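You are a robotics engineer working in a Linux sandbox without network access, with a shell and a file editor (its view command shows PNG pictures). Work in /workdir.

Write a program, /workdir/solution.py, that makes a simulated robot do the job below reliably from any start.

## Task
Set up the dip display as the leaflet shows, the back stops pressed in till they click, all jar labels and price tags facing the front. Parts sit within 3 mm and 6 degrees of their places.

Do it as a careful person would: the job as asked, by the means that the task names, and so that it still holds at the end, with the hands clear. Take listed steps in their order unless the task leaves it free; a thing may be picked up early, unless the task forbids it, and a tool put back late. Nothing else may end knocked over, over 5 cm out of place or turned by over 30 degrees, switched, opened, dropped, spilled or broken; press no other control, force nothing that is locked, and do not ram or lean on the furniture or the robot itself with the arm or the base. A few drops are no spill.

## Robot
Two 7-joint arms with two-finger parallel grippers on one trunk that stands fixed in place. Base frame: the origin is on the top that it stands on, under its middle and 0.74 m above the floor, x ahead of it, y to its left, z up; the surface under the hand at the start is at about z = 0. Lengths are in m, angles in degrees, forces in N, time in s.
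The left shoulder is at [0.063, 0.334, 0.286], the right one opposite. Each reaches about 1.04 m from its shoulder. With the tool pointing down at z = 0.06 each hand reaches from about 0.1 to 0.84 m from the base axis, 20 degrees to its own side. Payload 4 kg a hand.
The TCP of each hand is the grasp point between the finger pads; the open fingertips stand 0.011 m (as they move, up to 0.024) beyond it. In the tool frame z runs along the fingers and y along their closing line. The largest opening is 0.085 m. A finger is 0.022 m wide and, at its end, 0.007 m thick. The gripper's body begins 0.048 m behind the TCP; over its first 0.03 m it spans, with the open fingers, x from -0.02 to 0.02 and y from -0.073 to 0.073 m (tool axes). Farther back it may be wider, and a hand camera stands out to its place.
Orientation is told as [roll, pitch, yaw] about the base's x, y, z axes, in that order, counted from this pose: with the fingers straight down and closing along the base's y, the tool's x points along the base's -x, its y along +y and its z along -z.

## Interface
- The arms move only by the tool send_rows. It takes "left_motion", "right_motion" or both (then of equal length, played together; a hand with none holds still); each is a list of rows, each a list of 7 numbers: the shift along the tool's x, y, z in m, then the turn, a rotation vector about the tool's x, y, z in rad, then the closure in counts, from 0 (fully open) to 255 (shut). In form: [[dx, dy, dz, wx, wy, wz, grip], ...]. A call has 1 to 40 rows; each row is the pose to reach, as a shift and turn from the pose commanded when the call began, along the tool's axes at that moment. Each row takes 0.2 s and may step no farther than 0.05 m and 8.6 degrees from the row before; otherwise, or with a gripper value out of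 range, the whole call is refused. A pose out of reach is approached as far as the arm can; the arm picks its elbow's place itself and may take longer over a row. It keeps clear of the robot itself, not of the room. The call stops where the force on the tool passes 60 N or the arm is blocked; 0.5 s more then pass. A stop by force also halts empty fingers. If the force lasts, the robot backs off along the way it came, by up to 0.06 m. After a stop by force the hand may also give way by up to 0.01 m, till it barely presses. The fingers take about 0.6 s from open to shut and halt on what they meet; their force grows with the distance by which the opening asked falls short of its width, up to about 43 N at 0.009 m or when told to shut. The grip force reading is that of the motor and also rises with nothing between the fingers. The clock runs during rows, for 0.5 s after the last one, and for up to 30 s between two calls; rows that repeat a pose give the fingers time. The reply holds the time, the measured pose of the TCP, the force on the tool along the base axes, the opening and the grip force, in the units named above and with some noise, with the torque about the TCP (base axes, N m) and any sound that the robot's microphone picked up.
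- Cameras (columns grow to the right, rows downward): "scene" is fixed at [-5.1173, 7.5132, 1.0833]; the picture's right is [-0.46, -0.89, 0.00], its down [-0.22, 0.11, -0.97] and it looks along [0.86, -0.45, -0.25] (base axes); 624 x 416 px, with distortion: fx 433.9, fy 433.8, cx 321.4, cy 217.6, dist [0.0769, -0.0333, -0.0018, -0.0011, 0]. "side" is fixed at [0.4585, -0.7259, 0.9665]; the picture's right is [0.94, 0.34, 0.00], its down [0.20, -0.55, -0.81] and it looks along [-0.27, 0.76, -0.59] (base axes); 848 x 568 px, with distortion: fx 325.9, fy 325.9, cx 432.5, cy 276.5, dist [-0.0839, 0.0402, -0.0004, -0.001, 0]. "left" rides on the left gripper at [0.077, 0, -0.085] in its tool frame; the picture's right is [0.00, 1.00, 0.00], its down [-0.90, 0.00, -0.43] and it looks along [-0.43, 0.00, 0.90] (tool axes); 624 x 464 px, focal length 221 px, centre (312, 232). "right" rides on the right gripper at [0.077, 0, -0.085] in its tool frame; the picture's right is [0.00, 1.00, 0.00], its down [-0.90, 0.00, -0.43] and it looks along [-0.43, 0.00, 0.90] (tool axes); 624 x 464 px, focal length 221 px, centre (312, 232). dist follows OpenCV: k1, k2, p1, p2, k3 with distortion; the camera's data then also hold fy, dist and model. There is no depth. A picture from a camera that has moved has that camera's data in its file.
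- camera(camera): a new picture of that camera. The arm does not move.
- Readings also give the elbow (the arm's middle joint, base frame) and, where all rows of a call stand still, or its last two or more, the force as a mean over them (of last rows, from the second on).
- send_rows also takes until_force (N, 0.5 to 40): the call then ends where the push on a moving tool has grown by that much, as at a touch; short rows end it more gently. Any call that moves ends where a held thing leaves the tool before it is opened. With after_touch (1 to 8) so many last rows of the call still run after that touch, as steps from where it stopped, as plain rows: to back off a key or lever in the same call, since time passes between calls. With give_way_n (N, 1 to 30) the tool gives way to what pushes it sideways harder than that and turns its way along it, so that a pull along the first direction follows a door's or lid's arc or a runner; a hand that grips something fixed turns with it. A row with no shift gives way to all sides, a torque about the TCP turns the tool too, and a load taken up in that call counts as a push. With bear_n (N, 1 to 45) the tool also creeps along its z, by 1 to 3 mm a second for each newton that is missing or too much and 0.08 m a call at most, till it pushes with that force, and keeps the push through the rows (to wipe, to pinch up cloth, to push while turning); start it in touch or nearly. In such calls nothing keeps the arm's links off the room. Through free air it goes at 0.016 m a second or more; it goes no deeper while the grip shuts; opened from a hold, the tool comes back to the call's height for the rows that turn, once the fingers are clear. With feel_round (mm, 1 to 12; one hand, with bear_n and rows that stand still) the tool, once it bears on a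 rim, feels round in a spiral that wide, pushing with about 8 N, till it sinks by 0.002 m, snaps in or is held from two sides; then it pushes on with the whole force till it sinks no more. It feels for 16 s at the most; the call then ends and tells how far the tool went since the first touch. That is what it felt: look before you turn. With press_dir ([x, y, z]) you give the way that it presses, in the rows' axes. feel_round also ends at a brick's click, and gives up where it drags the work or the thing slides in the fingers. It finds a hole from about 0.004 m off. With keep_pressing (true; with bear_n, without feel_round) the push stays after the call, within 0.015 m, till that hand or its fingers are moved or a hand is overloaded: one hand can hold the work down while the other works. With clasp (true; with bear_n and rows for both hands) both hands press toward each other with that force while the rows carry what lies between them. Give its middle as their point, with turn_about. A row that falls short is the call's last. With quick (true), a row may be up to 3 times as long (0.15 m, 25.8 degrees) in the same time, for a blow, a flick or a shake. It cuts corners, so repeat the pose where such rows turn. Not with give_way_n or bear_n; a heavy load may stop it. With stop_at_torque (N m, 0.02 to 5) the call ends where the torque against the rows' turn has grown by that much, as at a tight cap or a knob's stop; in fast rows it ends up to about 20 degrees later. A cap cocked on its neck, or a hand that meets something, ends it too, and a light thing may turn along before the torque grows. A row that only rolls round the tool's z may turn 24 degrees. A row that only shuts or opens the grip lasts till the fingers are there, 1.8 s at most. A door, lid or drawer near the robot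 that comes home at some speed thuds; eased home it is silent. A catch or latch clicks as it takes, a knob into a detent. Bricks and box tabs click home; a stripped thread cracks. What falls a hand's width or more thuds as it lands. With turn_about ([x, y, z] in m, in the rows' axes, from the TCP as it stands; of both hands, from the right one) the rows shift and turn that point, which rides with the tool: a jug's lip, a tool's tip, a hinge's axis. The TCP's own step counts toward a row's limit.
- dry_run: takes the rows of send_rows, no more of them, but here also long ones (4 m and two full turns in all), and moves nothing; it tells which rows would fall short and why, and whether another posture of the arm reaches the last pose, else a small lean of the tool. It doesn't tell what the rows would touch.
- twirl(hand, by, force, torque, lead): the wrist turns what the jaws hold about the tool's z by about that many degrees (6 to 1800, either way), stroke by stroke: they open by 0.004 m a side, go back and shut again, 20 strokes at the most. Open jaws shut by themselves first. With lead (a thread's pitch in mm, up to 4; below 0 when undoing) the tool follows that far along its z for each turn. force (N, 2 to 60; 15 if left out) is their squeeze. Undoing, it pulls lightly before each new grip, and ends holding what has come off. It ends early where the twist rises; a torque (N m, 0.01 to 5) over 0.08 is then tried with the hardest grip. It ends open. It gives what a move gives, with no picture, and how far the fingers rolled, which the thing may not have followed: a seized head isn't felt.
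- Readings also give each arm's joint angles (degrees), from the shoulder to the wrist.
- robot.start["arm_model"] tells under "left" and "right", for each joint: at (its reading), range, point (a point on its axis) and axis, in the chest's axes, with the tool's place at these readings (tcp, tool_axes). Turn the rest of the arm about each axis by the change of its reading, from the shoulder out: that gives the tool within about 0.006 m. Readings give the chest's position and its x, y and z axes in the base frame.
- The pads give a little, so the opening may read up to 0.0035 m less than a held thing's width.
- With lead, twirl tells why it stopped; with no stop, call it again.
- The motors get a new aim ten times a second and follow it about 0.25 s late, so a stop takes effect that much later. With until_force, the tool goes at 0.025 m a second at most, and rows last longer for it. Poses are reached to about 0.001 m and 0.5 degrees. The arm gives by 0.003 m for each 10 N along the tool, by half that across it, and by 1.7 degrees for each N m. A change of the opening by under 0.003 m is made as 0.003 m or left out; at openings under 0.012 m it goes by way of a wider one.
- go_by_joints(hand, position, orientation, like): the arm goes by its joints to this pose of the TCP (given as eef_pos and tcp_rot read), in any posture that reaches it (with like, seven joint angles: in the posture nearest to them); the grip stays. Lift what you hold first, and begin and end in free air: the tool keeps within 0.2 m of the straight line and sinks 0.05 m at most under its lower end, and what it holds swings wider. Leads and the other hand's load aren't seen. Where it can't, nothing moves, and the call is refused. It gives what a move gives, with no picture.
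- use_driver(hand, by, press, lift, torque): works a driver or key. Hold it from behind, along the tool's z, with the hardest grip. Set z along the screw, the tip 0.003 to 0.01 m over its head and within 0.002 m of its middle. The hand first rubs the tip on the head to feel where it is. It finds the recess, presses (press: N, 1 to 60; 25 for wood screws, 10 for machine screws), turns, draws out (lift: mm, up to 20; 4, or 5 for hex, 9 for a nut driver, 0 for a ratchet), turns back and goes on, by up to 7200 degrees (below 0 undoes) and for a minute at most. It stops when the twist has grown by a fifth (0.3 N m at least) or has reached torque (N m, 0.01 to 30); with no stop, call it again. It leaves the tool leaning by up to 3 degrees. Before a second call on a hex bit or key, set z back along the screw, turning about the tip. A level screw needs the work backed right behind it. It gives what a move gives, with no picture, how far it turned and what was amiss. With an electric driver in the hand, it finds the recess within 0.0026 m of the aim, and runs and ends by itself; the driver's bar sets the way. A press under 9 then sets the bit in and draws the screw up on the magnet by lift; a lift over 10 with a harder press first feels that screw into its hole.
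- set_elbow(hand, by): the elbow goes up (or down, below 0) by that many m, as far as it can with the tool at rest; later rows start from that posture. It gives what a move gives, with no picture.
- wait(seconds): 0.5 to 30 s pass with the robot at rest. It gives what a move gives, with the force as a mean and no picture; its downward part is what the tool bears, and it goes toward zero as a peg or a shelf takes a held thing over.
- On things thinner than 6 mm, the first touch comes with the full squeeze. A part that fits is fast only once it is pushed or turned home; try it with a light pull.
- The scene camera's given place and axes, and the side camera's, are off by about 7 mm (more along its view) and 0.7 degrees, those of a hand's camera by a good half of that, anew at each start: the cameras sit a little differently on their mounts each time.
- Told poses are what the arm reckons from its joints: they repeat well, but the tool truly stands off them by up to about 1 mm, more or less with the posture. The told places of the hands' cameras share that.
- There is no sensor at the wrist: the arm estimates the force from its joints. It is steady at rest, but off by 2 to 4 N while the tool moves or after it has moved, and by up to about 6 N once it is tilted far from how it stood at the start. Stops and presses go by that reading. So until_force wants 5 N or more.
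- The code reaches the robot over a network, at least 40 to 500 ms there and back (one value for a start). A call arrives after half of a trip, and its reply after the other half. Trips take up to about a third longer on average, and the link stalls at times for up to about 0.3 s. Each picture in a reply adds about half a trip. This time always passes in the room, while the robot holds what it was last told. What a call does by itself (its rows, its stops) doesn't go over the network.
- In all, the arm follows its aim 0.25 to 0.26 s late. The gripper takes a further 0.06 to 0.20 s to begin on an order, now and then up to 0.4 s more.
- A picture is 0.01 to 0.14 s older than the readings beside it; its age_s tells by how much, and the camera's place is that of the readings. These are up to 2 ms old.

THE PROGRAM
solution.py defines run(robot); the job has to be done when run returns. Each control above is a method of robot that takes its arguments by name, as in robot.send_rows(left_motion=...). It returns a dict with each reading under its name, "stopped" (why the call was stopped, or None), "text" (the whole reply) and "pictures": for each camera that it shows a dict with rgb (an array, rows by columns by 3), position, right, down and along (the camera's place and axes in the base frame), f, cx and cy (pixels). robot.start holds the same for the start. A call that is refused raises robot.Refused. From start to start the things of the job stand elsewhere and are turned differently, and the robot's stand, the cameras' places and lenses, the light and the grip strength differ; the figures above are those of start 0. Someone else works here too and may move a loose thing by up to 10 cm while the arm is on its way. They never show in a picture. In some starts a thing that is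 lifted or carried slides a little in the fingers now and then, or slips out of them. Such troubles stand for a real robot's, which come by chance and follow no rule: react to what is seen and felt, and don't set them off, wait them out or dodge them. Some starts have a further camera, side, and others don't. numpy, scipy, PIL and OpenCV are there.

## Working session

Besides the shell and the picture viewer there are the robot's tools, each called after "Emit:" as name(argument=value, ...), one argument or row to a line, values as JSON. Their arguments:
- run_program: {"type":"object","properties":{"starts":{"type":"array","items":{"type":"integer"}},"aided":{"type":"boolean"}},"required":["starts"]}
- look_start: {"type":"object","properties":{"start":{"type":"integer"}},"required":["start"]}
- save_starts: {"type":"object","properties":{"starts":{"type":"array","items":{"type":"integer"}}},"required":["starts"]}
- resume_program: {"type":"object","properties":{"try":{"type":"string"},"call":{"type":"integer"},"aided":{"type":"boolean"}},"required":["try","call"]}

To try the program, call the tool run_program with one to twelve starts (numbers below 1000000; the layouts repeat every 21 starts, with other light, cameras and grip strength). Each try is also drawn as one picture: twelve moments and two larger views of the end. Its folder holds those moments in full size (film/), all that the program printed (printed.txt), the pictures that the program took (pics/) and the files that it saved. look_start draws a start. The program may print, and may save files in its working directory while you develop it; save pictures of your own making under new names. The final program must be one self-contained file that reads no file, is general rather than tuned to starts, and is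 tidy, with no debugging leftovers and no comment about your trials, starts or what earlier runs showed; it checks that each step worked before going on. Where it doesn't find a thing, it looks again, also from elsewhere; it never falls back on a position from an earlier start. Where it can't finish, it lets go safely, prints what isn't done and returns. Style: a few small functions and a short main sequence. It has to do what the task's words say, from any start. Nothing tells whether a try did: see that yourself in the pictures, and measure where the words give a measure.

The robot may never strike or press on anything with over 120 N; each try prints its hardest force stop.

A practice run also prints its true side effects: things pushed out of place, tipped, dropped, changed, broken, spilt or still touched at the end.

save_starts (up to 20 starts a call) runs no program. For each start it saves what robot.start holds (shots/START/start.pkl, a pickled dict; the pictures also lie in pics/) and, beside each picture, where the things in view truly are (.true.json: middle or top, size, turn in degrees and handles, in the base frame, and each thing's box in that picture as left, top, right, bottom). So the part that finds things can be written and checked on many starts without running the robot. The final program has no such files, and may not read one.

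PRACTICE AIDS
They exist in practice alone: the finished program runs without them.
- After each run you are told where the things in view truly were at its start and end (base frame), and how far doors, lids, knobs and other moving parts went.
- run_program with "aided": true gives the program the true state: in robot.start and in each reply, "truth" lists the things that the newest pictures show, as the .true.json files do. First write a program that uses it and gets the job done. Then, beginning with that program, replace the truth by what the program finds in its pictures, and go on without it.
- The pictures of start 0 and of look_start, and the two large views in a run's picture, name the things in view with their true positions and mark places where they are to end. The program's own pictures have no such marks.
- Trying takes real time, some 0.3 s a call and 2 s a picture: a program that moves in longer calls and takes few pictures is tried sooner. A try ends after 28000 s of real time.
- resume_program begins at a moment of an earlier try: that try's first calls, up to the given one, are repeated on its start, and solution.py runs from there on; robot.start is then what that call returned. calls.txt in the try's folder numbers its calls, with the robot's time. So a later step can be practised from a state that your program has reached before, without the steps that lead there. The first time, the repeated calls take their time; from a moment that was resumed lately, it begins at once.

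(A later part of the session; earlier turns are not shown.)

```bash
cd /workdir && ls && wc -l src/*.py && cat mk.py && cat src/a_geom.py
```

```text
__pycache__
built.py
corner.pkl
dev.py
e1.py
e2.py
ed.py
edge.py
fitbase.py
kin.py
labels.npy
labels.pkl
lg.sh
lib0.py
m1.png
m2.png
meas1.py
meas2.py
mk.py
mkres.py
mount0R.pkl
o1.txt
o2.txt
pics
runs
shots
solution.py
src
src_bak1
src_bak2
start0
t1.py
t10.py
t11.py
t12.py
t13.py
t14.py
t15.py
t16.py
t17.py
t18.py
t19.py
t2.py
t20.py
t21.py
t22.py
t23.py
t24.py
t25.py
t26.py
t27.py
t28.py
t29.py
t3.py
t30.py
t31.py
t32.py
t33.py
t34.py
t35.py
t36.py
t37.py
t38.py
t39.py
t4.py
t40.py
t41.py
t42.py
t43.py
t44.py
t45.py
t46.py
t47.py
t48.py
t5.py
t6.py
t7.py
t8.py
t9.py
tail_feel.py
tail_flag.py
tail_guard.py
tail_log.py
tail_res.py
tail_survey.py
tools.py
worlds.pkl
  329 src/a_geom.py
  244 src/b_arm.py
  271 src/c_see.py
  198 src/d_plan.py
  147 src/e_room.py
   43 src/e_s_find.py
  308 src/f_work.py
 1540 total
# usage: mk.py tail.py  -> solution.py = sources + tail
import sys,glob
src=''.join(open(f).read() for f in sorted(glob.glob('/workdir/src/[a-y]_*.py')))
open('/workdir/solution.py','w').write(src+''.join('\n\n'+open(f).read() for f in sys.argv[1:]))
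import collections
import contextlib
import functools
import itertools

import cv2
import numpy as np
from scipy.ndimage import maximum_filter
from scipy.optimize import least_squares
from scipy.spatial import ConvexHull
from scipy.spatial.transform import Rotation

MM = 0.001
X, Y, Z = np.eye(3)
inv = np.linalg.inv


class Trouble(Exception):
    """A step did not work."""


class Lost(Trouble):
    """A part is not where it was believed to be."""

    def __init__(self, part, how):
        super().__init__(f'the {part} {how}')
        self.part = part


# ---------------------------------------------------------------- poses

def pose(place=(0, 0, 0), turn=(0, 0, 0)):
    """4 x 4 pose from a place and a rotation matrix, or a rotation vector in degrees."""
    out = np.eye(4)
    out[:3, :3] = turn if np.ndim(turn) == 2 else cv2.Rodrigues(np.radians(np.array(turn, float)))[0]
    out[:3, 3] = place
    return out


def apply(a, points):
    return np.asarray(points) @ a[:3, :3].T + a[:3, 3]


def shifted(a, by):
    return pose(a[:3, 3] + by, a[:3, :3])


def twist(a):
    """Shift and rotation vector (rad) of a pose."""
    return np.r_[a[:3, 3], cv2.Rodrigues(a[:3, :3].copy())[0].ravel()]


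def untwist(six):
    return pose(six[:3], np.degrees(six[3:]))


def at_mm(x, y, z, yaw=0):
    return pose(np.array([x, y, z]) * MM, Z * yaw)


def apart(a, b):
    """Distance and angle (degrees) between two poses."""
    six = twist(inv(a) @ b)
    return np.linalg.norm(six[:3]), np.degrees(np.linalg.norm(six[3:]))


def unit(v):
    return v / np.linalg.norm(v, axis=-1, keepdims=True)


def heading(degrees):
    return np.array([np.cos(np.radians(degrees)), np.sin(np.radians(degrees)), 0])


def angle(a, b):
    return np.degrees(np.arccos(max(-1, min(1, a @ b / np.sqrt((a @ a) * (b @ b))))))


def frame(place, z, y):
    """The pose with this z axis and its y axis as near to `y` as can be."""
    z = unit(z)
    x = unit(np.cross(y, z))
    return pose(place, np.stack([x, np.cross(z, x), z], 1))


def yaw_of(a):
    return np.degrees(np.arctan2(a[1, 0], a[0, 0]))


# ---------------------------------------------------------------- shapes (mm; x to the back, z up)

TINTS = dict(table=(186, 178, 166), grey=(150, 157, 164), hole=(25, 25, 25), wood=(182, 138, 84),
             white=(222, 218, 212), black=(48, 46, 46), blue=(140, 166, 182), rail=(190, 50, 42), groove=(70, 10, 8),
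             red=(205, 58, 48), yellow=(222, 176, 70), green=(72, 150, 84), label=(215, 200, 175))
FILLINGS = dict(red=(110, 30, 22), yellow=(165, 115, 55), green=(60, 72, 28))
LANES = dict(red=68, yellow=0, green=-68)


class Solid:
    """A convex piece: its planes and points along its edges. One without a tint only blocks the view."""

    def __init__(self, corners, tint=None, spacing=4):
        corners = np.array(corners, float) * MM
        self.crisp = isinstance(tint, str) and tint != 'table'
        hull = ConvexHull(corners)
        _, first, face = np.unique(hull.equations.round(6) + 0.0, axis=0, return_index=True, return_inverse=True)
        self.planes = hull.equations[first]
        self.tint = np.array(TINTS.get(tint, tint) if tint else [np.nan] * 3, float)
        self.corners = corners[hull.vertices]
        points, along, faces = [], [], []
        for i, k in itertools.product(range(len(face)), range(3)):
            if face[i] < face[hull.neighbors[i, k]]:
                a, b = corners[np.delete(hull.simplices[i], k)]
                n = max(2, round(np.linalg.norm(b - a) / MM / spacing))
                points += [a + (b - a) * (j + 0.5) / n for j in range(n)]
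                along += [unit(b - a)] * n
                faces += [(face[i], face[hull.neighbors[i, k]])] * n
        self.points, self.along, self.faces = np.array(points), np.array(along), np.array(faces)


def span(size):
    return (-size, size) if np.isscalar(size) else size


def box(x, y, z, tint=None, spacing=4):
    """A box over three ranges; a single number stands for plus and minus that."""
    return Solid(list(itertools.product(span(x), span(y), span(z))), tint, spacing)


def slab(outline, half, tint):
    """An outline in x and z, as thick as 2 * half along y."""
    return Solid([(x, y, z) for x, z in outline for y in (-half, half)], tint)


def turned(profile, tint=None, sides=24, spacing=4):
    """A round solid from (radius, z) pairs."""
    return Solid([heading(360 * k / sides) * r + Z * z for r, z in profile for k in range(sides)], tint, spacing)


def slot(x, y, top, dx, dy, tint='hole'):
    return box((x - dx, x + dx), (y - dy, y + dy), (top - 0.5, top + 0.02), tint, 3)


@functools.cache
def shape(kind, colour=None):
    if kind == 'divider':
        outline = [(s * x, z) for s in (-1, 1) for x, z in ((80, 12), (80, 38), (76, 48), (66, 52))]
        return [slab(outline, 2, 'white')] + [box((x - 10, x + 10), 2, (0, 12), 'white') for x in (-55, 55)]
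    if kind == 'stop':
        return [box((-16, -13), 21.8, (12, 62), 'black', 3), box((-13, 15.5), 14, (12, 17), 'black', 3),
                slab([(-13, 17), (14, 17), (2, 54), (-13, 54)], 6, 'black'), box(8, 5, (0, 12), 'black', 3)]
    if kind == 'fence':
        return [box(2, 104, (0, 34), 'blue')]
    if kind == 'tag':
        return [box(4.5, 28, (0, 42), colour, 3), box((-4.6, -4.5), 24.5, (14, 36), 'white', 3)]
    if kind == 'flag':
        return [box(2, 40, (105, 155), 'yellow'), box(2.3, 6, (0, 105), 'white')]
    if kind == 'jar':
        return [turned([(23, 60), (23, 74)], colour),
                turned([(25, 0), (27, 3), (27, 50), (21, 60)], FILLINGS[colour])]
    if kind == 'base':
        return ([box(96, 120, (0, 20), 'grey', 6), box((-125, -96), 120, (0, 15), 'rail', 6),
                 slot(-87, 0, 20, 2.2, 104.2), slot(80, 0, 20, 2.6, 6.1)]
                + [slot(x, y, 20, 10.2, 2.2) for x in (-55, 55) for y in (-102, -34, 34, 102)]
                + [slot(47, y, 20, 8.2, 5.2) for y in (-68, 0, 68)]
                + [slot(-114, y, 15, 4.9, 28.4, 'groove') for y in (-68, 0, 68)]
                + [box(12, y, (0, 5)) for y in ((120, 142), (-142, -120))])
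    if kind == 'rack':
        return [box(115, 90, (0, 20), 'wood', 6)]
    if kind == 'board':
        return [box(55, 130, (0, 18), 'wood', 6)]
    if kind == 'table':
        return [box((-150, 700), 1200, (-30, 0), 'table', 500)]
    if kind == 'backdrop':
        leaflet = [(200, 0), (460, 0), (460, 290), (335, 290)]
        return [box((245, 460), 900, (0, 135), 'table', 500), box((450, 500), 900, (0, 900), 'table', 500),
                Solid([(x, y, z) for x, z in leaflet for y in (-260, 260)], 'table', 500)]
    if kind == 'unknown':
        return [box(900, 1200, (0, 165), None, 900)]
    if kind == 'jar height':
        return [box(900, 1200, (0, 74), None, 900)]
    if kind == 'trunk':
        mast = [(x + a, b, z) for x, z in ((0, 0), (-170, 800)) for a in (-40, 30) for b in (-25, 25)]
        return [turned([(58, 0), (58, 50)], None, 12, 20), Solid(mast, None, 20)]
    if kind == 'column':
        return [turned([(radius, low), (radius, 55)], None, 36, 60) for radius, low in ((58, -286), (62, -60))]
    if kind == 'link':
        return [turned([(50, -40), (50, 420)], None, 8, 30)]
    raise KeyError(kind)


def knuckle(gap):
    """Place (y, z in mm) of the joint behind a finger pad at this opening."""
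    y = gap / MM / 2 + 7.5
    return y, np.sqrt(57.5 ** 2 - (y - 13.2) ** 2) - 77.3


def tip(gap):
    """How far the fingertips stand beyond the TCP."""
    return (knuckle(gap)[1] + 44.5) * MM


@functools.cache
def gripper(gap_mm):
    """The gripper's solids in the tool frame, the two pads first."""
    y, z = knuckle(gap_mm * MM)
    swing = np.arctan2(37, 44) - np.arctan2(y - 13.2, z + 77.3) - np.arctan2(6.1, 31.5)
    crank = 30.6 + 32.1 * np.cos(swing), 32.1 * np.sin(swing) - 83.3

    def link(side, *joints):
        return Solid([(s * half, side * (a + r * np.cos(t)), b + r * np.sin(t)) for (a, b), r, half in joints
                      for s in (-1, 1) for t in np.arange(8) * np.pi / 4])

    def block(side, half, ys, zs):
        return box(half, sorted(side * (y + v) for v in ys), [z + v for v in zs])

    solids = [block(s, 11, (-7.5, -1), (7, 44.5)) for s in (-1, 1)]
    for s in (-1, 1):
        solids += [block(s, 7.5, (-1, 5.5), (0, 38.5)),
                   link(s, ((y, z), 6, 13.5), ((y + 18, z - 6.5), 6, 13.5)),
                   link(s, ((y + 18, z - 6.5), 6, 13.5), (crank, 7, 13.5)),
                   link(s, ((y, z), 6, 14.5), ((13.2, -77.3), 7, 19.5)),
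                   link(s, (crank, 7, 13.5), ((30.6, -83.3), 9, 13.5))]
    palm = [(a * x, b * v, w) for x, v, w in ((12, 20, -48), (30, 42, -80), (38, 42, -105), (38, 42, -142))
            for a in (-1, 1) for b in (-1, 1)]
    return solids + [Solid(palm, spacing=8), box((-54, -30), 20, (-128, -84), spacing=8),
                     box((30, 80), 42, (-185, -135), spacing=10), turned([(46, -310), (42, -142)], None, 8, 15),
                     Solid([(x, v, w) for x, w in ((40, -130), (40, -110), (62, -90), (88, -79), (99, -102), (80, -122))
                            for v in (-22, 22)], spacing=8)]


class Body:
    """A thing in the room: its solids, where it is believed to be, and the holder that it stands in."""

    def __init__(self, kind, where, colour=None, solids=None):
        self.kind, self.pose, self.colour = kind, where, colour
        self.solids = solids or shape(kind, colour)
        self.holder = self.seat = None
        self.label = np.zeros((5, 360))

    def __str__(self):
        return f'{self.colour} {self.kind}' if self.colour else self.kind

    def at(self, where):
        return Body(self.kind, where, self.colour, self.solids)

    @property
    def upright(self):
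        return self.pose[2, 2] > 0.9

    @property
    def middle(self):
        return apply(self.pose, self.solids[0].corners.mean(0))

    def rests(self):
        """The ways in which it can stand or lie on a level top, about the origin; upright first."""
        turns = (Z * 0, Y * 90, X * 180) + (() if self.kind == 'jar' else (-Y * 90, X * 90, -X * 90))
        scenes = [Scene([self.at(pose(turn=turn))]) for turn in turns]
        return [pose(-(s.low.min(0) + s.high.max(0) * [1, 1, 0]) * [0.5, 0.5, 1], turn) for s, turn in zip(scenes, turns)]


TABLE = Body('table', pose())
# The leaflet's steps: the parts as they are to sit on the base.
STEPS = [[Body('divider', at_mm(0, y, 8)) for y in (-102, -34, 34, 102)],
         [Body('stop', at_mm(47, y, 8)) for y in LANES.values()],
         [Body('fence', at_mm(-87, 0, 6))],
         [Body('jar', at_mm(1.5, y, 20), colour) for colour, y in LANES.items()],
         [Body('jar', at_mm(-55.5, y, 20), colour) for colour, y in LANES.items()],
         [Body('tag', at_mm(-114, y, 5), colour) for colour, y in LANES.items()],
         [Body('flag', at_mm(80, 0, 5))]]
SEATS = dict(base=sum(STEPS, []),
             rack=[Body('divider', at_mm(0, y, 8)) for y in (-72, -36, 0, 36)] + [Body('fence', at_mm(0, 72, 6, 90))],
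             board=[Body('stop', at_mm(30, y, 6)) for y in (85, 10, -65)] + [Body('flag', at_mm(30, -115, 5, 90))]
             + [Body('tag', at_mm(-35, y, 5), colour) for colour, y in zip(LANES, (85, 10, -65))])


class Scene:
    """The solids of some bodies in the base frame, for clearances and lines of sight."""

    def __init__(self, bodies):
        self.solids = [s for b in bodies for s in b.solids]
        poses = [b.pose for b in bodies for _ in b.solids]
        self.planes = [s.planes @ inv(p) for s, p in zip(self.solids, poses)]
        corners = [apply(p, s.corners) for s, p in zip(self.solids, poses)]
        self.low, self.high = np.array([c.min(0) for c in corners]), np.array([c.max(0) for c in corners])
        self.owners = [b for b in bodies for _ in b.solids]
        self.skin = np.vstack(corners + [apply(p, s.points) for s, p in zip(self.solids, poses)])

    def distance(self, points, most):
        """The least distance of the points from any solid, capped at `most`."""
        near = ((self.low < points.max(0) + most) & (self.high > points.min(0) - most)).all(1)
        for i in np.flatnonzero(near):
            close = points[((points > self.low[i] - most) & (points < self.high[i] + most)).all(1)]
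            if len(close):
                most = min(most, (close @ self.planes[i][:, :3].T + self.planes[i][:, 3]).max(1).min())
            if most < 0:
                break
        return most

    def clearance(self, moving, where, most=0.02):
        """The gap between these solids and those of another scene at a pose, capped at `most`."""
        skin = apply(where, moving.skin)
        most = self.distance(skin, most)
        near = self.skin[((self.skin > skin.min(0) - most) & (self.skin < skin.max(0) + most)).all(1)]
        return moving.distance(apply(inv(where), near), most) if len(near) and most > 0 else most

    def cast(self, eye, rays, skip=None):
        """For unit rays: distance to the first solid met, its index and its shaded tint."""
        depth, hit, tints = np.full(len(rays), np.inf), np.full(len(rays), -1), np.full((len(rays), 3), np.nan)
        middle, radius = (self.low + self.high) / 2 - eye, np.linalg.norm(self.high - self.low, axis=1) / 2
        within = (rays @ middle.T) ** 2 >= (middle ** 2).sum(1) - radius ** 2
        if skip is not None:
            within[np.arange(len(rays)), skip] = False
        for i in np.flatnonzero(within.any(0)):
            rows, planes = np.flatnonzero(within[:, i]), self.planes[i]
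            slope = rays[rows] @ planes[:, :3].T + 1e-12
            t = -(planes[:, :3] @ eye + planes[:, 3]) / slope
            entry = np.where(slope < 0, t, -np.inf)
            first = entry.max(1)
            met = (first < np.where(slope > 0, t, np.inf).min(1)) & (first > 0.01) & (first < depth[rows])
            rows = rows[met]
            depth[rows], hit[rows] = first[met], i
            tints[rows] = shaded(self.solids[i].tint, planes[entry.argmax(1)[met], :3])
        return depth, hit, tints


def shaded(tint, normals):
    """The light comes from above: faces that look up are the brightest."""
    return tint * (0.72 + 0.28 * normals[..., 2:3])
```

```bash
cd /workdir && cat src/b_arm.py
```

```text
# ---------------------------------------------------------------- arms

DOWN = np.diag([1., -1, -1])
LENS = frame([0.077, 0, -0.085], np.array([-0.4307, 0, 0.9025]), np.array([-0.9025, 0, -0.4307]))
WIDEST = 0.085
SLIDE = dict(divider=0.03, fence=0.017, stop=0.028, jar=0.013, tag=0.012, flag=0.035)  # till a part leaves the pads


@functools.cache
def bare_hand(gap_mm):
    return Scene([Body('hand', pose(), solids=gripper(gap_mm))])


def line(start, goal, step=0.04):
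    """Poses along the straight way to a goal, as far apart as rows may be."""
    far, turn = apart(start, goal)
    n = int(np.ceil(max(far / step, turn / 8) - 1e-6))
    return [start @ untwist(twist(inv(start) @ goal) * k / n) for k in range(1, n + 1)]


class Arm:
    """One arm: its readings, what it can reach, and its moves."""

    def __init__(self, robot, name):
        model = robot.start['arm_model'][name]
        points = np.vstack([model['point'], model['tcp']]) + robot.start['chest position']
        self.robot, self.name, self.sense = robot, name, np.sign(model['axis'][0][2])
        self.shoulder = np.r_[points[0, :2], points[1, 2]]
        self.upper, self.fore, self.length = (np.linalg.norm(points[i] - points[i + 2]) for i in (1, 3, 5))
        self.rest = self.unchart([70 * np.sign(self.shoulder[1]), 0.36, 0.34, 0, 0, 0])
        self.mount, self.gain = np.eye(4), np.ones(3, np.float32)
        self.closure, self.clicked = 0, False
        self.held = self.grasp = self.width = None
        self.read(robot.start)

    def read(self, reply):
        turn = Rotation.from_euler('xyz', reply[f'{self.name}_tcp_rot'], degrees=True).as_matrix()
        self.pose = pose(reply[f'{self.name}_eef_pos'], turn @ np.diag([-1., 1, -1]))
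        self.gap, self.joints = reply[f'{self.name}_finger_gap'], reply[f'{self.name}_joint angles']
        self.force, self.elbow = np.array(reply[f'{self.name}_ft_force']), np.array(reply[f'{self.name}_elbow'])
        self.clicked = self.clicked or any(sound in reply['text'] for sound in ('snap', 'click'))
        if self.held:
            self.held.pose = self.pose @ inv(self.grasp)
            if self.gap < 0.4 * self.width or 'left the tool' in reply['text']:
                part, self.held = self.held, None
                raise Lost(part, 'has slipped out of the fingers')
        return reply

    @property
    def idle(self):
        return apart(self.pose, self.rest)[0] < 0.02

    def wrist(self, tools):
        return tools[..., :3, 3] - self.length * tools[..., :3, 2]

    def bodies(self):
        """The hand and the two long links, as they stand now."""
        links = [Body('link', frame(a, b - a, np.cross(b - a, [0.1, 0.2, 1])))
                 for a, b in ((self.shoulder, self.elbow), (self.elbow, self.wrist(self.pose)))]
        return [Body('hand', self.pose, solids=gripper(round(self.gap / MM)))] + links

    def load(self, gap):
        """The hand at its opening and another, with what it holds and as far down as that may slide; tool frame."""
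        bodies = [Body('hand', pose(), solids=gripper(round(g / MM))) for g in {self.gap, gap} - {None}]
        if self.held:
            bodies += [self.held.at(inv(self.pose) @ shifted(self.held.pose, -Z * by)) for by in (0, SLIDE[self.held.kind])]
        return Scene(bodies)

    def chart(self, tool):
        """A tool pose as the wrist's bearing and distance, the TCP's height, and the tool's lean and spin."""
        out = self.wrist(tool) - self.shoulder
        bearing = np.degrees(np.arctan2(out[1], out[0]))
        local = pose(turn=-Z * bearing) @ tool
        lean = np.cross(-Z, local[:3, 2])
        lean *= angle(-Z, local[:3, 2]) / max(np.linalg.norm(lean), 1e-9)
        return np.array([bearing, np.hypot(*out[:2]), tool[2, 3], *lean[:2], yaw_of(pose(turn=-lean) @ local)])

    def unchart(self, chart):
        bearing, radius, height, lean_x, lean_y, spin = chart
        tool = pose(turn=Z * bearing) @ pose(turn=[lean_x, lean_y, 0]) @ pose(turn=Z * spin) @ pose(turn=DOWN)
        tool[:3, 3] = self.shoulder + heading(bearing) * radius + self.length * tool[:3, 2]
        tool[2, 3] = height
        return tool

    def posture(self, tools):
        """Joint angles for one tool pose or many, with the elbow up; nan where it is too near or too far."""
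        out = self.wrist(tools) - self.shoulder
        far = np.linalg.norm(out, axis=-1)
        far = np.where((far > 0.25) & (far < 0.72), far, np.nan)
        bend = np.arccos((far ** 2 - self.upper ** 2 - self.fore ** 2) / (2 * self.upper * self.fore))
        lift = np.arccos((far ** 2 + self.upper ** 2 - self.fore ** 2) / (2 * self.upper * far))
        bearing, tilt = np.arctan2(out[..., 1], out[..., 0]), np.arccos(out[..., 2] / far) - lift
        forearm = Rotation.from_euler('zy', -np.stack([bearing, np.nan_to_num(tilt + bend)], -1)).as_matrix()
        hand = forearm @ tools[..., :3, :3]
        roll, spin = np.arctan2(hand[..., 1, 2], hand[..., 0, 2]), np.arctan2(-hand[..., 2, 1], hand[..., 2, 0])
        flex = np.arccos(hand[..., 2, 2].clip(-1, 1))
        return np.degrees([self.sense * bearing, tilt, 0 * far, bend, -self.sense * roll, flex, -self.sense * spin])

    def elbow_for(self, tool):
        bearing, tilt = self.posture(tool)[:2]
        cos, sin, _ = heading(tilt)
        return self.shoulder + self.upper * (sin * heading(self.sense * bearing) + cos * Z)

    def strain(self, tools):
        """How awkward tool poses are: about 0 if easy, inf if out of reach."""
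        joints = self.posture(tools)
        bend, roll, flex, spin = np.abs(joints[3:])
        yaw = np.degrees(np.arctan2(tools[..., 1, 0] + tools[..., 0, 1], tools[..., 0, 0] - tools[..., 1, 1]))
        wound = np.abs((yaw - self.sense * joints[0] + 180) % 360 - 180)
        over = np.array([(bend - 125) / 18.7, (42 - bend) / 20, (flex - 95) / 17, (30 - flex) / 30, (roll - 60) / 60,
                         (spin - 125) / 42, (wound - 125) / 42]).clip(0)
        return np.where(over.max(0) <= 1, (over ** 2).sum(0) + (80 - bend).clip(0) / 100, np.inf)

    def links_clear(self, tool, scene):
        """Whether the elbow and the forearm keep off the scene."""
        elbow = self.elbow_for(tool)
        return np.isnan(elbow).any() or scene.distance(np.linspace(elbow, self.wrist(tool), 8), 0.07) > 0.06

    def rows(self, path):
        """Rows along a path; their turns go on past half a turn."""
        rows, turn = [], np.zeros(3)
        for six in (twist(inv(self.pose) @ p) for p in path):
            turns = six[3:], six[3:] - 2 * np.pi * unit(six[3:] + 1e-12)
            turn = min(turns, key=lambda t: np.linalg.norm(t - turn))
            rows.append([*six[:3].tolist(), *turn.tolist(), self.closure])
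        return rows

    def can_follow(self, path):
        reply = self.robot.dry_run(**{f'{self.name}_motion': self.rows(path)})
        return 'fall short' not in reply['text']

    def send(self, path, **options):
        return self.read(self.robot.send_rows(**{f'{self.name}_motion': self.rows(path)}, **options))

    def move(self, goal, step=0.04):
        self.follow(line(self.pose, goal, step))

    def follow(self, path):
        for first in range(0, len(path), 20):
            piece = path[first:first + 20]
            reply = self.send(piece)
            far, turn = apart(self.pose, piece[-1])
            if reply['stopped'] or far > 0.008 or turn > 3:
                raise Trouble(f'the {self.name} hand did not get through: {reply["stopped"] or "out of reach"}')

    def settle(self, goal):
        """Move to a goal and take out what the arm falls short."""
        for _ in range(3):
            self.move(goal)
            far, turn = apart(self.pose, goal)
            if far < 0.00025 and turn < 0.2:
                break

    def nudge(self, by):
        """Shift the commanded pose, which differs from the measured one while the tool bears on something."""
        return self.send(line(self.pose, shifted(self.pose, by)) or [self.pose])

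    def probe(self, goal, force):
        """Go slowly toward a goal till the tool meets this force; how far short it ended."""
        step = max(0.005, apart(self.pose, goal)[0] / 39)
        stopped = self.send(line(self.pose, goal, step) or [goal], until_force=force)['stopped']
        short = apart(self.pose, goal)[0]
        if short > 0.002 and not stopped:
            self.nudge(self.pose[:3, 3] - goal[:3, 3])
        return short

    def feel(self, reach):
        """Bear down lightly and feel round for a slot, this many mm wide; whether the held part is in one."""
        reply = self.send([self.pose] * 3, bear_n=9, feel_round=reach, press_dir=(-self.pose[2, :3]).tolist())
        return 'it sank' in (reply['stopped'] or '')

    def fingers(self, gap):
        closure = self.closure if gap is None else int(np.clip(round(255 * (1 - gap / WIDEST)), 0, 255))
        if closure != self.closure:
            self.closure = closure
            self.send([self.pose] * 2)

    def raise_elbow(self):
        """Plans count on the elbow being up, and rows let it wander."""
        sag = self.elbow_for(self.pose)[2] - self.elbow[2]
        if sag > 0.015:
            self.read(self.robot.set_elbow(hand=self.name, by=float(sag)))

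    def arc(self, start, goal, bulge):
        """Poses from start to goal round the shoulder, turning the way that the last joint allows."""
        a, b = self.chart(start), self.chart(goal)
        wound = self.sense * (self.joints[6] + self.joints[4] * np.cos(np.radians(self.joints[5])))
        a[5] += 360 * round((wound - a[5]) / 360)

        def poses(n):
            return [self.unchart(a + (b - a) * t + np.eye(6)[1] * bulge * 4 * t * (1 - t))
                    for t in np.linspace(0, 1, n + 1)]

        longest = max(max(apart(p, q) / np.array([0.035, 7])) for p, q in itertools.pairwise(poses(8)))
        return poses(int(8 * longest) + 1)

    def travel(self, goal, gap, things, robot):
        """Rise, set the fingers, cross at the least height that clears the things and the robot, and come down."""
        self.raise_elbow()
        load = self.load(gap)
        near = min(robot.clearance(load, p, 0.01) for p in (self.pose, goal)) - 0.002
        if apart(self.pose, goal)[0] < 0.012 and apart(self.pose, goal)[1] < 5:
            self.move(goal)
            return self.fingers(gap)
        for bulge, slant in ((0, 0), (0, 0.5), (-0.07, 0), (0.07, 0), (0.07, 0.5)):
            for height in min(self.pose[2, 3], goal[2, 3]) + np.r_[0:0.2:0.02, 0.2:0.31:0.05]:
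                start, end = (shifted(p, (Z - slant * p[:3, 2] * [1, 1, 0]) * max(0, height - p[2, 3]))
                              for p in (self.pose, goal))
                path = self.arc(start, end, bulge)
                if all(things.clearance(load, p) > 0.015 and robot.clearance(load, p, 0.01) > near
                       and self.links_clear(p, things) for p in path):
                    if self.can_follow(path[::len(path) // 30 + 1] + [end, goal]):
                        self.move(start)
                        self.fingers(gap)
                        self.follow(path[1:])
                        return self.descend(goal)
                    break
        return self.swing(goal, gap)

    def swing(self, goal, gap):
        """Change the arm's posture high above the table, then come down to the goal."""
        high = 0.36 if self.held else 0.3
        self.move(shifted(self.pose, Z * max(0, high - 0.06 - self.pose[2, 3])))
        self.fingers(gap)
        above = next((p for p in (shifted(goal, Z * max(0, h - goal[2, 3])) for h in (high, 0.25, 0.2))
                      if np.isfinite(self.posture(p)).all()), None)
        if above is None:
            raise Trouble(f'the {self.name} hand finds no way')
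        turn = Rotation.from_matrix(above[:3, :3] @ np.diag([-1., 1, -1])).as_euler('xyz', degrees=True)
        try:
            self.read(self.robot.go_by_joints(hand=self.name, position=above[:3, 3].tolist(), orientation=turn.tolist(),
                                              like=self.posture(above).tolist()))
        except self.robot.Refused as why:
            raise Trouble(f'the {self.name} hand finds no way: {why}')
        self.descend(goal)

    def descend(self, goal):
        """Come down to a goal; slowly with a part in hand, which may hang lower than it did."""
        if not self.held:
            self.move(goal)
        elif self.pose[2, 3] > goal[2, 3] + 0.002:
            self.probe(goal, 12)
```

```bash
cd /workdir && cat src/f_work.py
```

```text
# ---------------------------------------------------------------- handling parts

SUNK = dict(divider=0.012, stop=0.012, fence=0.014, tag=0.01, flag=0.015)  # below the rim of the slot


def align(room, view, body):
    """Fit a body, with its holder and all in that, to a close view; how the group moved."""
    group, before = room.group(body), body.pose
    turn = 0, 0, 0 if body.kind == 'jar' and body.upright else 2
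    if group[0].kind in SEATS:
        level = pose(group[0].pose[:3, 3] * [1, 1, 0], Z * yaw_of(group[0].pose)) @ inv(group[0].pose)
        turn = 0.12, 0.12, 0.7
        for member in group:
            member.pose = level @ member.pose
    share, count = fit([view], group, room.others(group), spreads((2, 2, 0.5), turn), (7, 4, 2, 2), pose(group[0].middle))
    if group[0].kind != 'base' and count > 20 and share < 0.3:
        raise Lost(group[0], 'is not where it was')
    return body.pose @ inv(before)


def measure(room, view, part):
    """Where a view shows a part near its believed pose: a copy of it there."""
    seen = part.at(part.pose)
    spread = spreads((3, 3, 0), 0) if part.kind == 'jar' else spreads((1, 1, 4), (2, 2, 0.5))
    share, count = fit([view], [seen], room.others([part]), spread, (9, 6, 3, 2), pose(part.middle))
    if count > 20 and share < 0.35:
        raise Lost(part, 'is not where it should be')
    return seen


def face(room, jar, most):
    """Find how a jar is turned, with so many looks at where an end of its label is likely to be; whether that did it."""
    cameras, things = [], Scene(room.others([jar]))
    while (odds := read_label(jar))[5:-4].sum() > 0.001:
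        if len(cameras) == most:
            return False
        ends = (np.roll(odds, 180 - LABEL) + np.roll(odds, 180 + LABEL)).reshape(-1, 5).sum(1)

        def dislike(camera):
            weight = legibility(camera[:3, 3], jar, things, np.s_[::3, 2::5])[2].mean(0)
            return (5 * any(apart(camera, c)[0] < 0.05 for c in cameras)
                    - 12 * ends @ (weight / (weight + jar.label[3, 2::5] + 0.3)))

        view = room.peek(jar.pose[:3, 3] + Z * 0.03, 0.24, dislike)
        cameras.append(view.pose)
        room.review(view, jar)
    return True


def pick(room, arm, part, grasp):
    """Take a part and lift it clear of its seat."""
    room.go(arm, backed(part.pose @ grasp.pose), opening(grasp.width))
    view = room.look(arm)
    room.review(view)
    align(room, view, part)
    measure(room, view, part)
    tool = part.pose @ grasp.pose
    arm.move(backed(tool, 0.025))
    if arm.probe(tool, 10) < 0.003:
        arm.settle(tool)
        arm.fingers(0)
    if abs(arm.gap - grasp.width) > 0.004:
        arm.fingers(opening(grasp.width))
        arm.move(backed(tool))
        raise Trouble(f'the fingers missed the {part}')
    along_pads = twist(inv(tool) @ arm.pose) * [1, 0, 1, 0, 1, part.kind == 'jar']
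    arm.held, arm.grasp, arm.width = part, inv(part.pose) @ tool @ untwist(along_pads), grasp.width
    part.holder = None
    arm.move(shifted(tool, Z * 0.025), 0.007)


def hover(room, arm, end):
    """The tool pose above a seat from which the held part can be moved about, even if it has slid."""
    things, part = Scene(room.others([arm.held])), Scene([arm.held.at(pose())])
    rise = next((h for h in np.arange(0.015, 0.09, 0.005) if things.clearance(part, shifted(end, Z * h)) > 0.006), 0.09)
    tool = end @ arm.grasp
    return shifted(tool, Z * (rise + SLIDE[arm.held.kind]) - 0.012 * tool[:3, 2] * [1, 1, 0])


def over(arm, tool):
    """A tool pose moved to the height at which the hand is."""
    return shifted(tool, Z * (arm.pose[2, 3] - tool[2, 3]))


def insert(arm, tool, short):
    """Lower the held part into a slot, to end this much short of its floor; feel round for it from the rim."""
    kind = arm.held.kind
    arm.probe(shifted(tool, -Z * (0 if short > MM else 0.012)), 12)
    for reach in (5, 10, None):
        if arm.pose[2, 3] - tool[2, 3] < max(0.0015, SUNK[kind] / 2 - short) or reach and arm.feel(reach):
            return arm.settle(over(arm, tool)) if kind == 'flag' else None
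        arm.nudge(Z * 0.003)
        arm.settle(over(arm, tool))
        arm.probe(tool, 12)
    arm.move(shifted(arm.pose, Z * 0.02))
    raise Trouble(f'the {arm.held} does not go in')


def stand(arm, tool):
    """Set the held part on a top, again and again till it is on its spot, for no slot guides it."""
    aim = tool
    for _ in range(4):
        arm.probe(shifted(aim, -Z * 0.012), 10)
        off = (arm.pose - tool)[:3, 3]
        if off[2] > SLIDE[arm.held.kind] + 0.004:
            raise Trouble(f'something is in the way of the {arm.held}')
        if np.hypot(*off[:2]) < 0.0006 or arm.held.kind != 'jar':
            break
        aim = over(arm, tool)
        arm.move(shifted(aim, Z * 0.003))


def let_go(arm):
    part, arm.held = arm.held, None
    arm.fingers(opening(arm.width))
    arm.move(backed(arm.pose), 0.015)
    return part


def put(room, arm, seat):
    """Set the held part into a seat, or on the table, and let it go."""
    part, holder = arm.held, room.holder_at(seat)
    room.go(arm, hover(room, arm, ways_in(room, arm, seat)[0]))
    if holder:
        seat = align(room, room.look(arm), holder) @ seat
    for end in ways_in(room, arm, seat):
        tool = end @ arm.grasp
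        if arm.can_follow([over(arm, tool), shifted(tool, Z * 0.005), tool]):
            break
    else:
        raise Trouble(f'the hand cannot lower the {part}')
    arm.settle(over(arm, tool))
    arm.clicked = False
    if holder and part.kind in SUNK:
        insert(arm, tool, apart(end, seat)[0])
    else:
        stand(arm, tool)
    part.pose, part.holder = seat, holder
    let_go(arm)


def set_aside(room, arm):
    """Leave the held part on the bare table, however it hangs in the fingers."""
    tools = [shifted(arm.pose, spot + Z * 0.12 - arm.held.middle) for spot in room.free_spots(arm.held)]
    with contextlib.suppress(Trouble):
        room.go(arm, min(tools, key=arm.strain, default=arm.pose))
        arm.probe(shifted(arm.pose, -Z * arm.held.middle[2]), 8)
    return let_go(arm)


def push(arm, free, most):
    """From a touch, bear down harder and harder, till there is a click or this force; then ease off."""
    sunk = np.zeros(3)
    while not arm.clicked and np.linalg.norm(arm.force) < most and sunk[2] > -0.06:
        force = arm.force - free
        step = np.r_[force[:2] * 0.0002, -0.005 if force[2] < 30 else -0.002]
        sunk += step
        if arm.nudge(step)['stopped']:
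            return
    arm.nudge(-sunk)


def press(room, part):
    """Press a part home with the shut fingertips: a stop till it clicks, others till their top is at its height."""
    arm, touch = best_press(room, part)
    room.go(arm, shifted(part.pose @ touch, Z * 0.03), 0)
    align(room, room.look(arm), part)
    tool = part.pose @ touch
    arm.settle(shifted(tool, Z * 0.015))
    free, arm.clicked = arm.force, False
    arm.probe(shifted(tool, -Z * 0.012), 10)
    if arm.pose[2, 3] - tool[2, 3] > (-0.004 if part.kind == 'stop' else 0.002):
        push(arm, free, 53 if part.kind == 'stop' else 20)
    proud = arm.pose[2, 3] - tool[2, 3]
    arm.nudge(Z * 0.002)
    arm.move(shifted(tool, Z * 0.03))
    if proud < -0.004:
        raise Lost(part, 'is not in its slot')
    if part.kind == 'stop' and not arm.clicked or proud > 0.003:
        part.pose = shifted(part.pose, Z * max(proud, 0))
        raise Trouble(f'the {part} does not go home')


def inspect(room, view, part):
    """Check in a view that a part sits where it was set on the base; if not, note where it is."""
    seen = measure(room, view, part)
    off = (seen.pose - part.pose)[:3, 3]
    if part.kind == 'jar' and np.linalg.norm(off) > 0.002:
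        part.pose, part.seat = seen.pose, None
        raise Trouble(f'the {part} is {np.linalg.norm(off) / MM:.0f} mm out of place')
    return off


def check_label(room, jar):
    """Check that a jar's label faces the way that it was meant to."""
    before = jar.pose
    jar.label = np.zeros_like(jar.label)
    jar.label[4] = -(((np.arange(360) + 180) % 360 - 180) / 6) ** 2 / 2
    face(room, jar, 2)
    turn = apart(before, jar.pose)[1]
    if turn > 3.5:
        raise Trouble(f'the label of the {jar} is turned by {turn:.0f} degrees')
    jar.pose = before
    return turn


# ---------------------------------------------------------------- the job

def plan(room, seat, goal):
    """The next move that brings a spare part of the right kind toward a seat."""
    parts = sorted((b for b in room.things if str(b) == str(seat) and not b.seat),
                   key=lambda b: apart(b.pose, goal)[0] + (not b.upright))
    if seat.kind == 'jar' or apart(parts[0].pose, goal)[0] < 0.02:
        parts = parts[:1]
    if seat.kind == 'jar' and parts[0].upright and not parts[0].holder and not face(room, parts[0], 8):
        raise Trouble(f'cannot make out the label of the {seat}')
    move = min((next_move(room, part, goal) for part in parts), key=lambda m: m.cost)
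    if not move.part:
        room.banned.clear()
        raise Trouble(f'no hand can bring the {seat} to its place')
    return move


def carry(room, part, arm, grasp, place):
    """Pick and put. If that fails, the grip isn't tried again and the part goes back to its holder."""
    origin, holder = part.pose, part.holder
    try:
        pick(room, arm, part, grasp)
        put(room, arm, place)
    except Lost:
        raise
    except Trouble:
        room.banned |= {(arm, g) for g in grasps(part.kind) if g.width == grasp.width and apart(g.pose, grasp.pose)[1] < 12}
        if arm.held and holder:
            put(room, arm, origin)
        raise


def fill(room, seat):
    """Move a part to a seat on the base and make sure that it sits there, or move it to a stand on the way."""
    goal = room.one('base').pose @ seat.pose
    _, part, arm, grasp, place = plan(room, seat, goal)
    carry(room, part, arm, grasp, place)
    if place is not goal:
        return None if part.holder else room.refind(part)
    if part.kind == 'jar':
        view = room.look(arm)
        align(room, view, part)
        inspect(room, view, part)
        check_label(room, part)
    elif part.kind in TOPS and not (part.kind == 'stop' and arm.clicked):
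        press(room, part)
    part.seat = seat
    room.banned.clear()


def check(room):
    """Look at the display from above: all that was set must still be in its place."""
    base = room.one('base')
    view = room.peek(base.middle, 0.3, from_above(base.middle))
    align(room, view, base)
    for part in room.group(base)[1:]:
        inspect(room, view, part)


def empty(room, seats):
    return [seat for seat in seats if not any(b.seat is seat for b in room.things)]


def complete(room, steps):
    """Fill the seats of these steps in their order, the one nearest to a shoulder first, and mend any mishap."""
    mishaps, base = collections.Counter(), room.one('base').pose

    def rank(seat):
        return mishaps[seat] // 2 + min(np.hypot(*((base @ seat.pose)[:3, 3] - arm.shoulder)[:2]) for arm in room.arms)

    for _ in range(40):
        seat = next((min(seats, key=rank) for step in steps if (seats := empty(room, step))), None)
        try:
            if not seat:
                return check(room)
            fill(room, seat)
        except Trouble as why:
            print('Mishap:', why)
            mishaps[seat] += 1
            if mishaps[seat] > 8:
                break
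            lost = [set_aside(room, arm) for arm in room.arms if arm.held]
            for part in lost + ([why.part] if isinstance(why, Lost) else []):
                room.refind(part)
    raise Trouble('too many mishaps')


def run(robot):
    room = Room(robot)
    try:
        room.survey()
        for count in range(1, len(STEPS) + 1):
            complete(room, STEPS[:count])
    except (Trouble, robot.Refused) as why:
        print(f'Stopped: {why}. Not done:', ', '.join(map(str, empty(room, SEATS['base']))))
    with contextlib.suppress(Trouble, robot.Refused):
        for arm in sorted(room.arms, key=lambda a: not a.held):
            if arm.held:
                set_aside(room, arm)
        room.go(room.arms[0], room.arms[0].rest, WIDEST)
```

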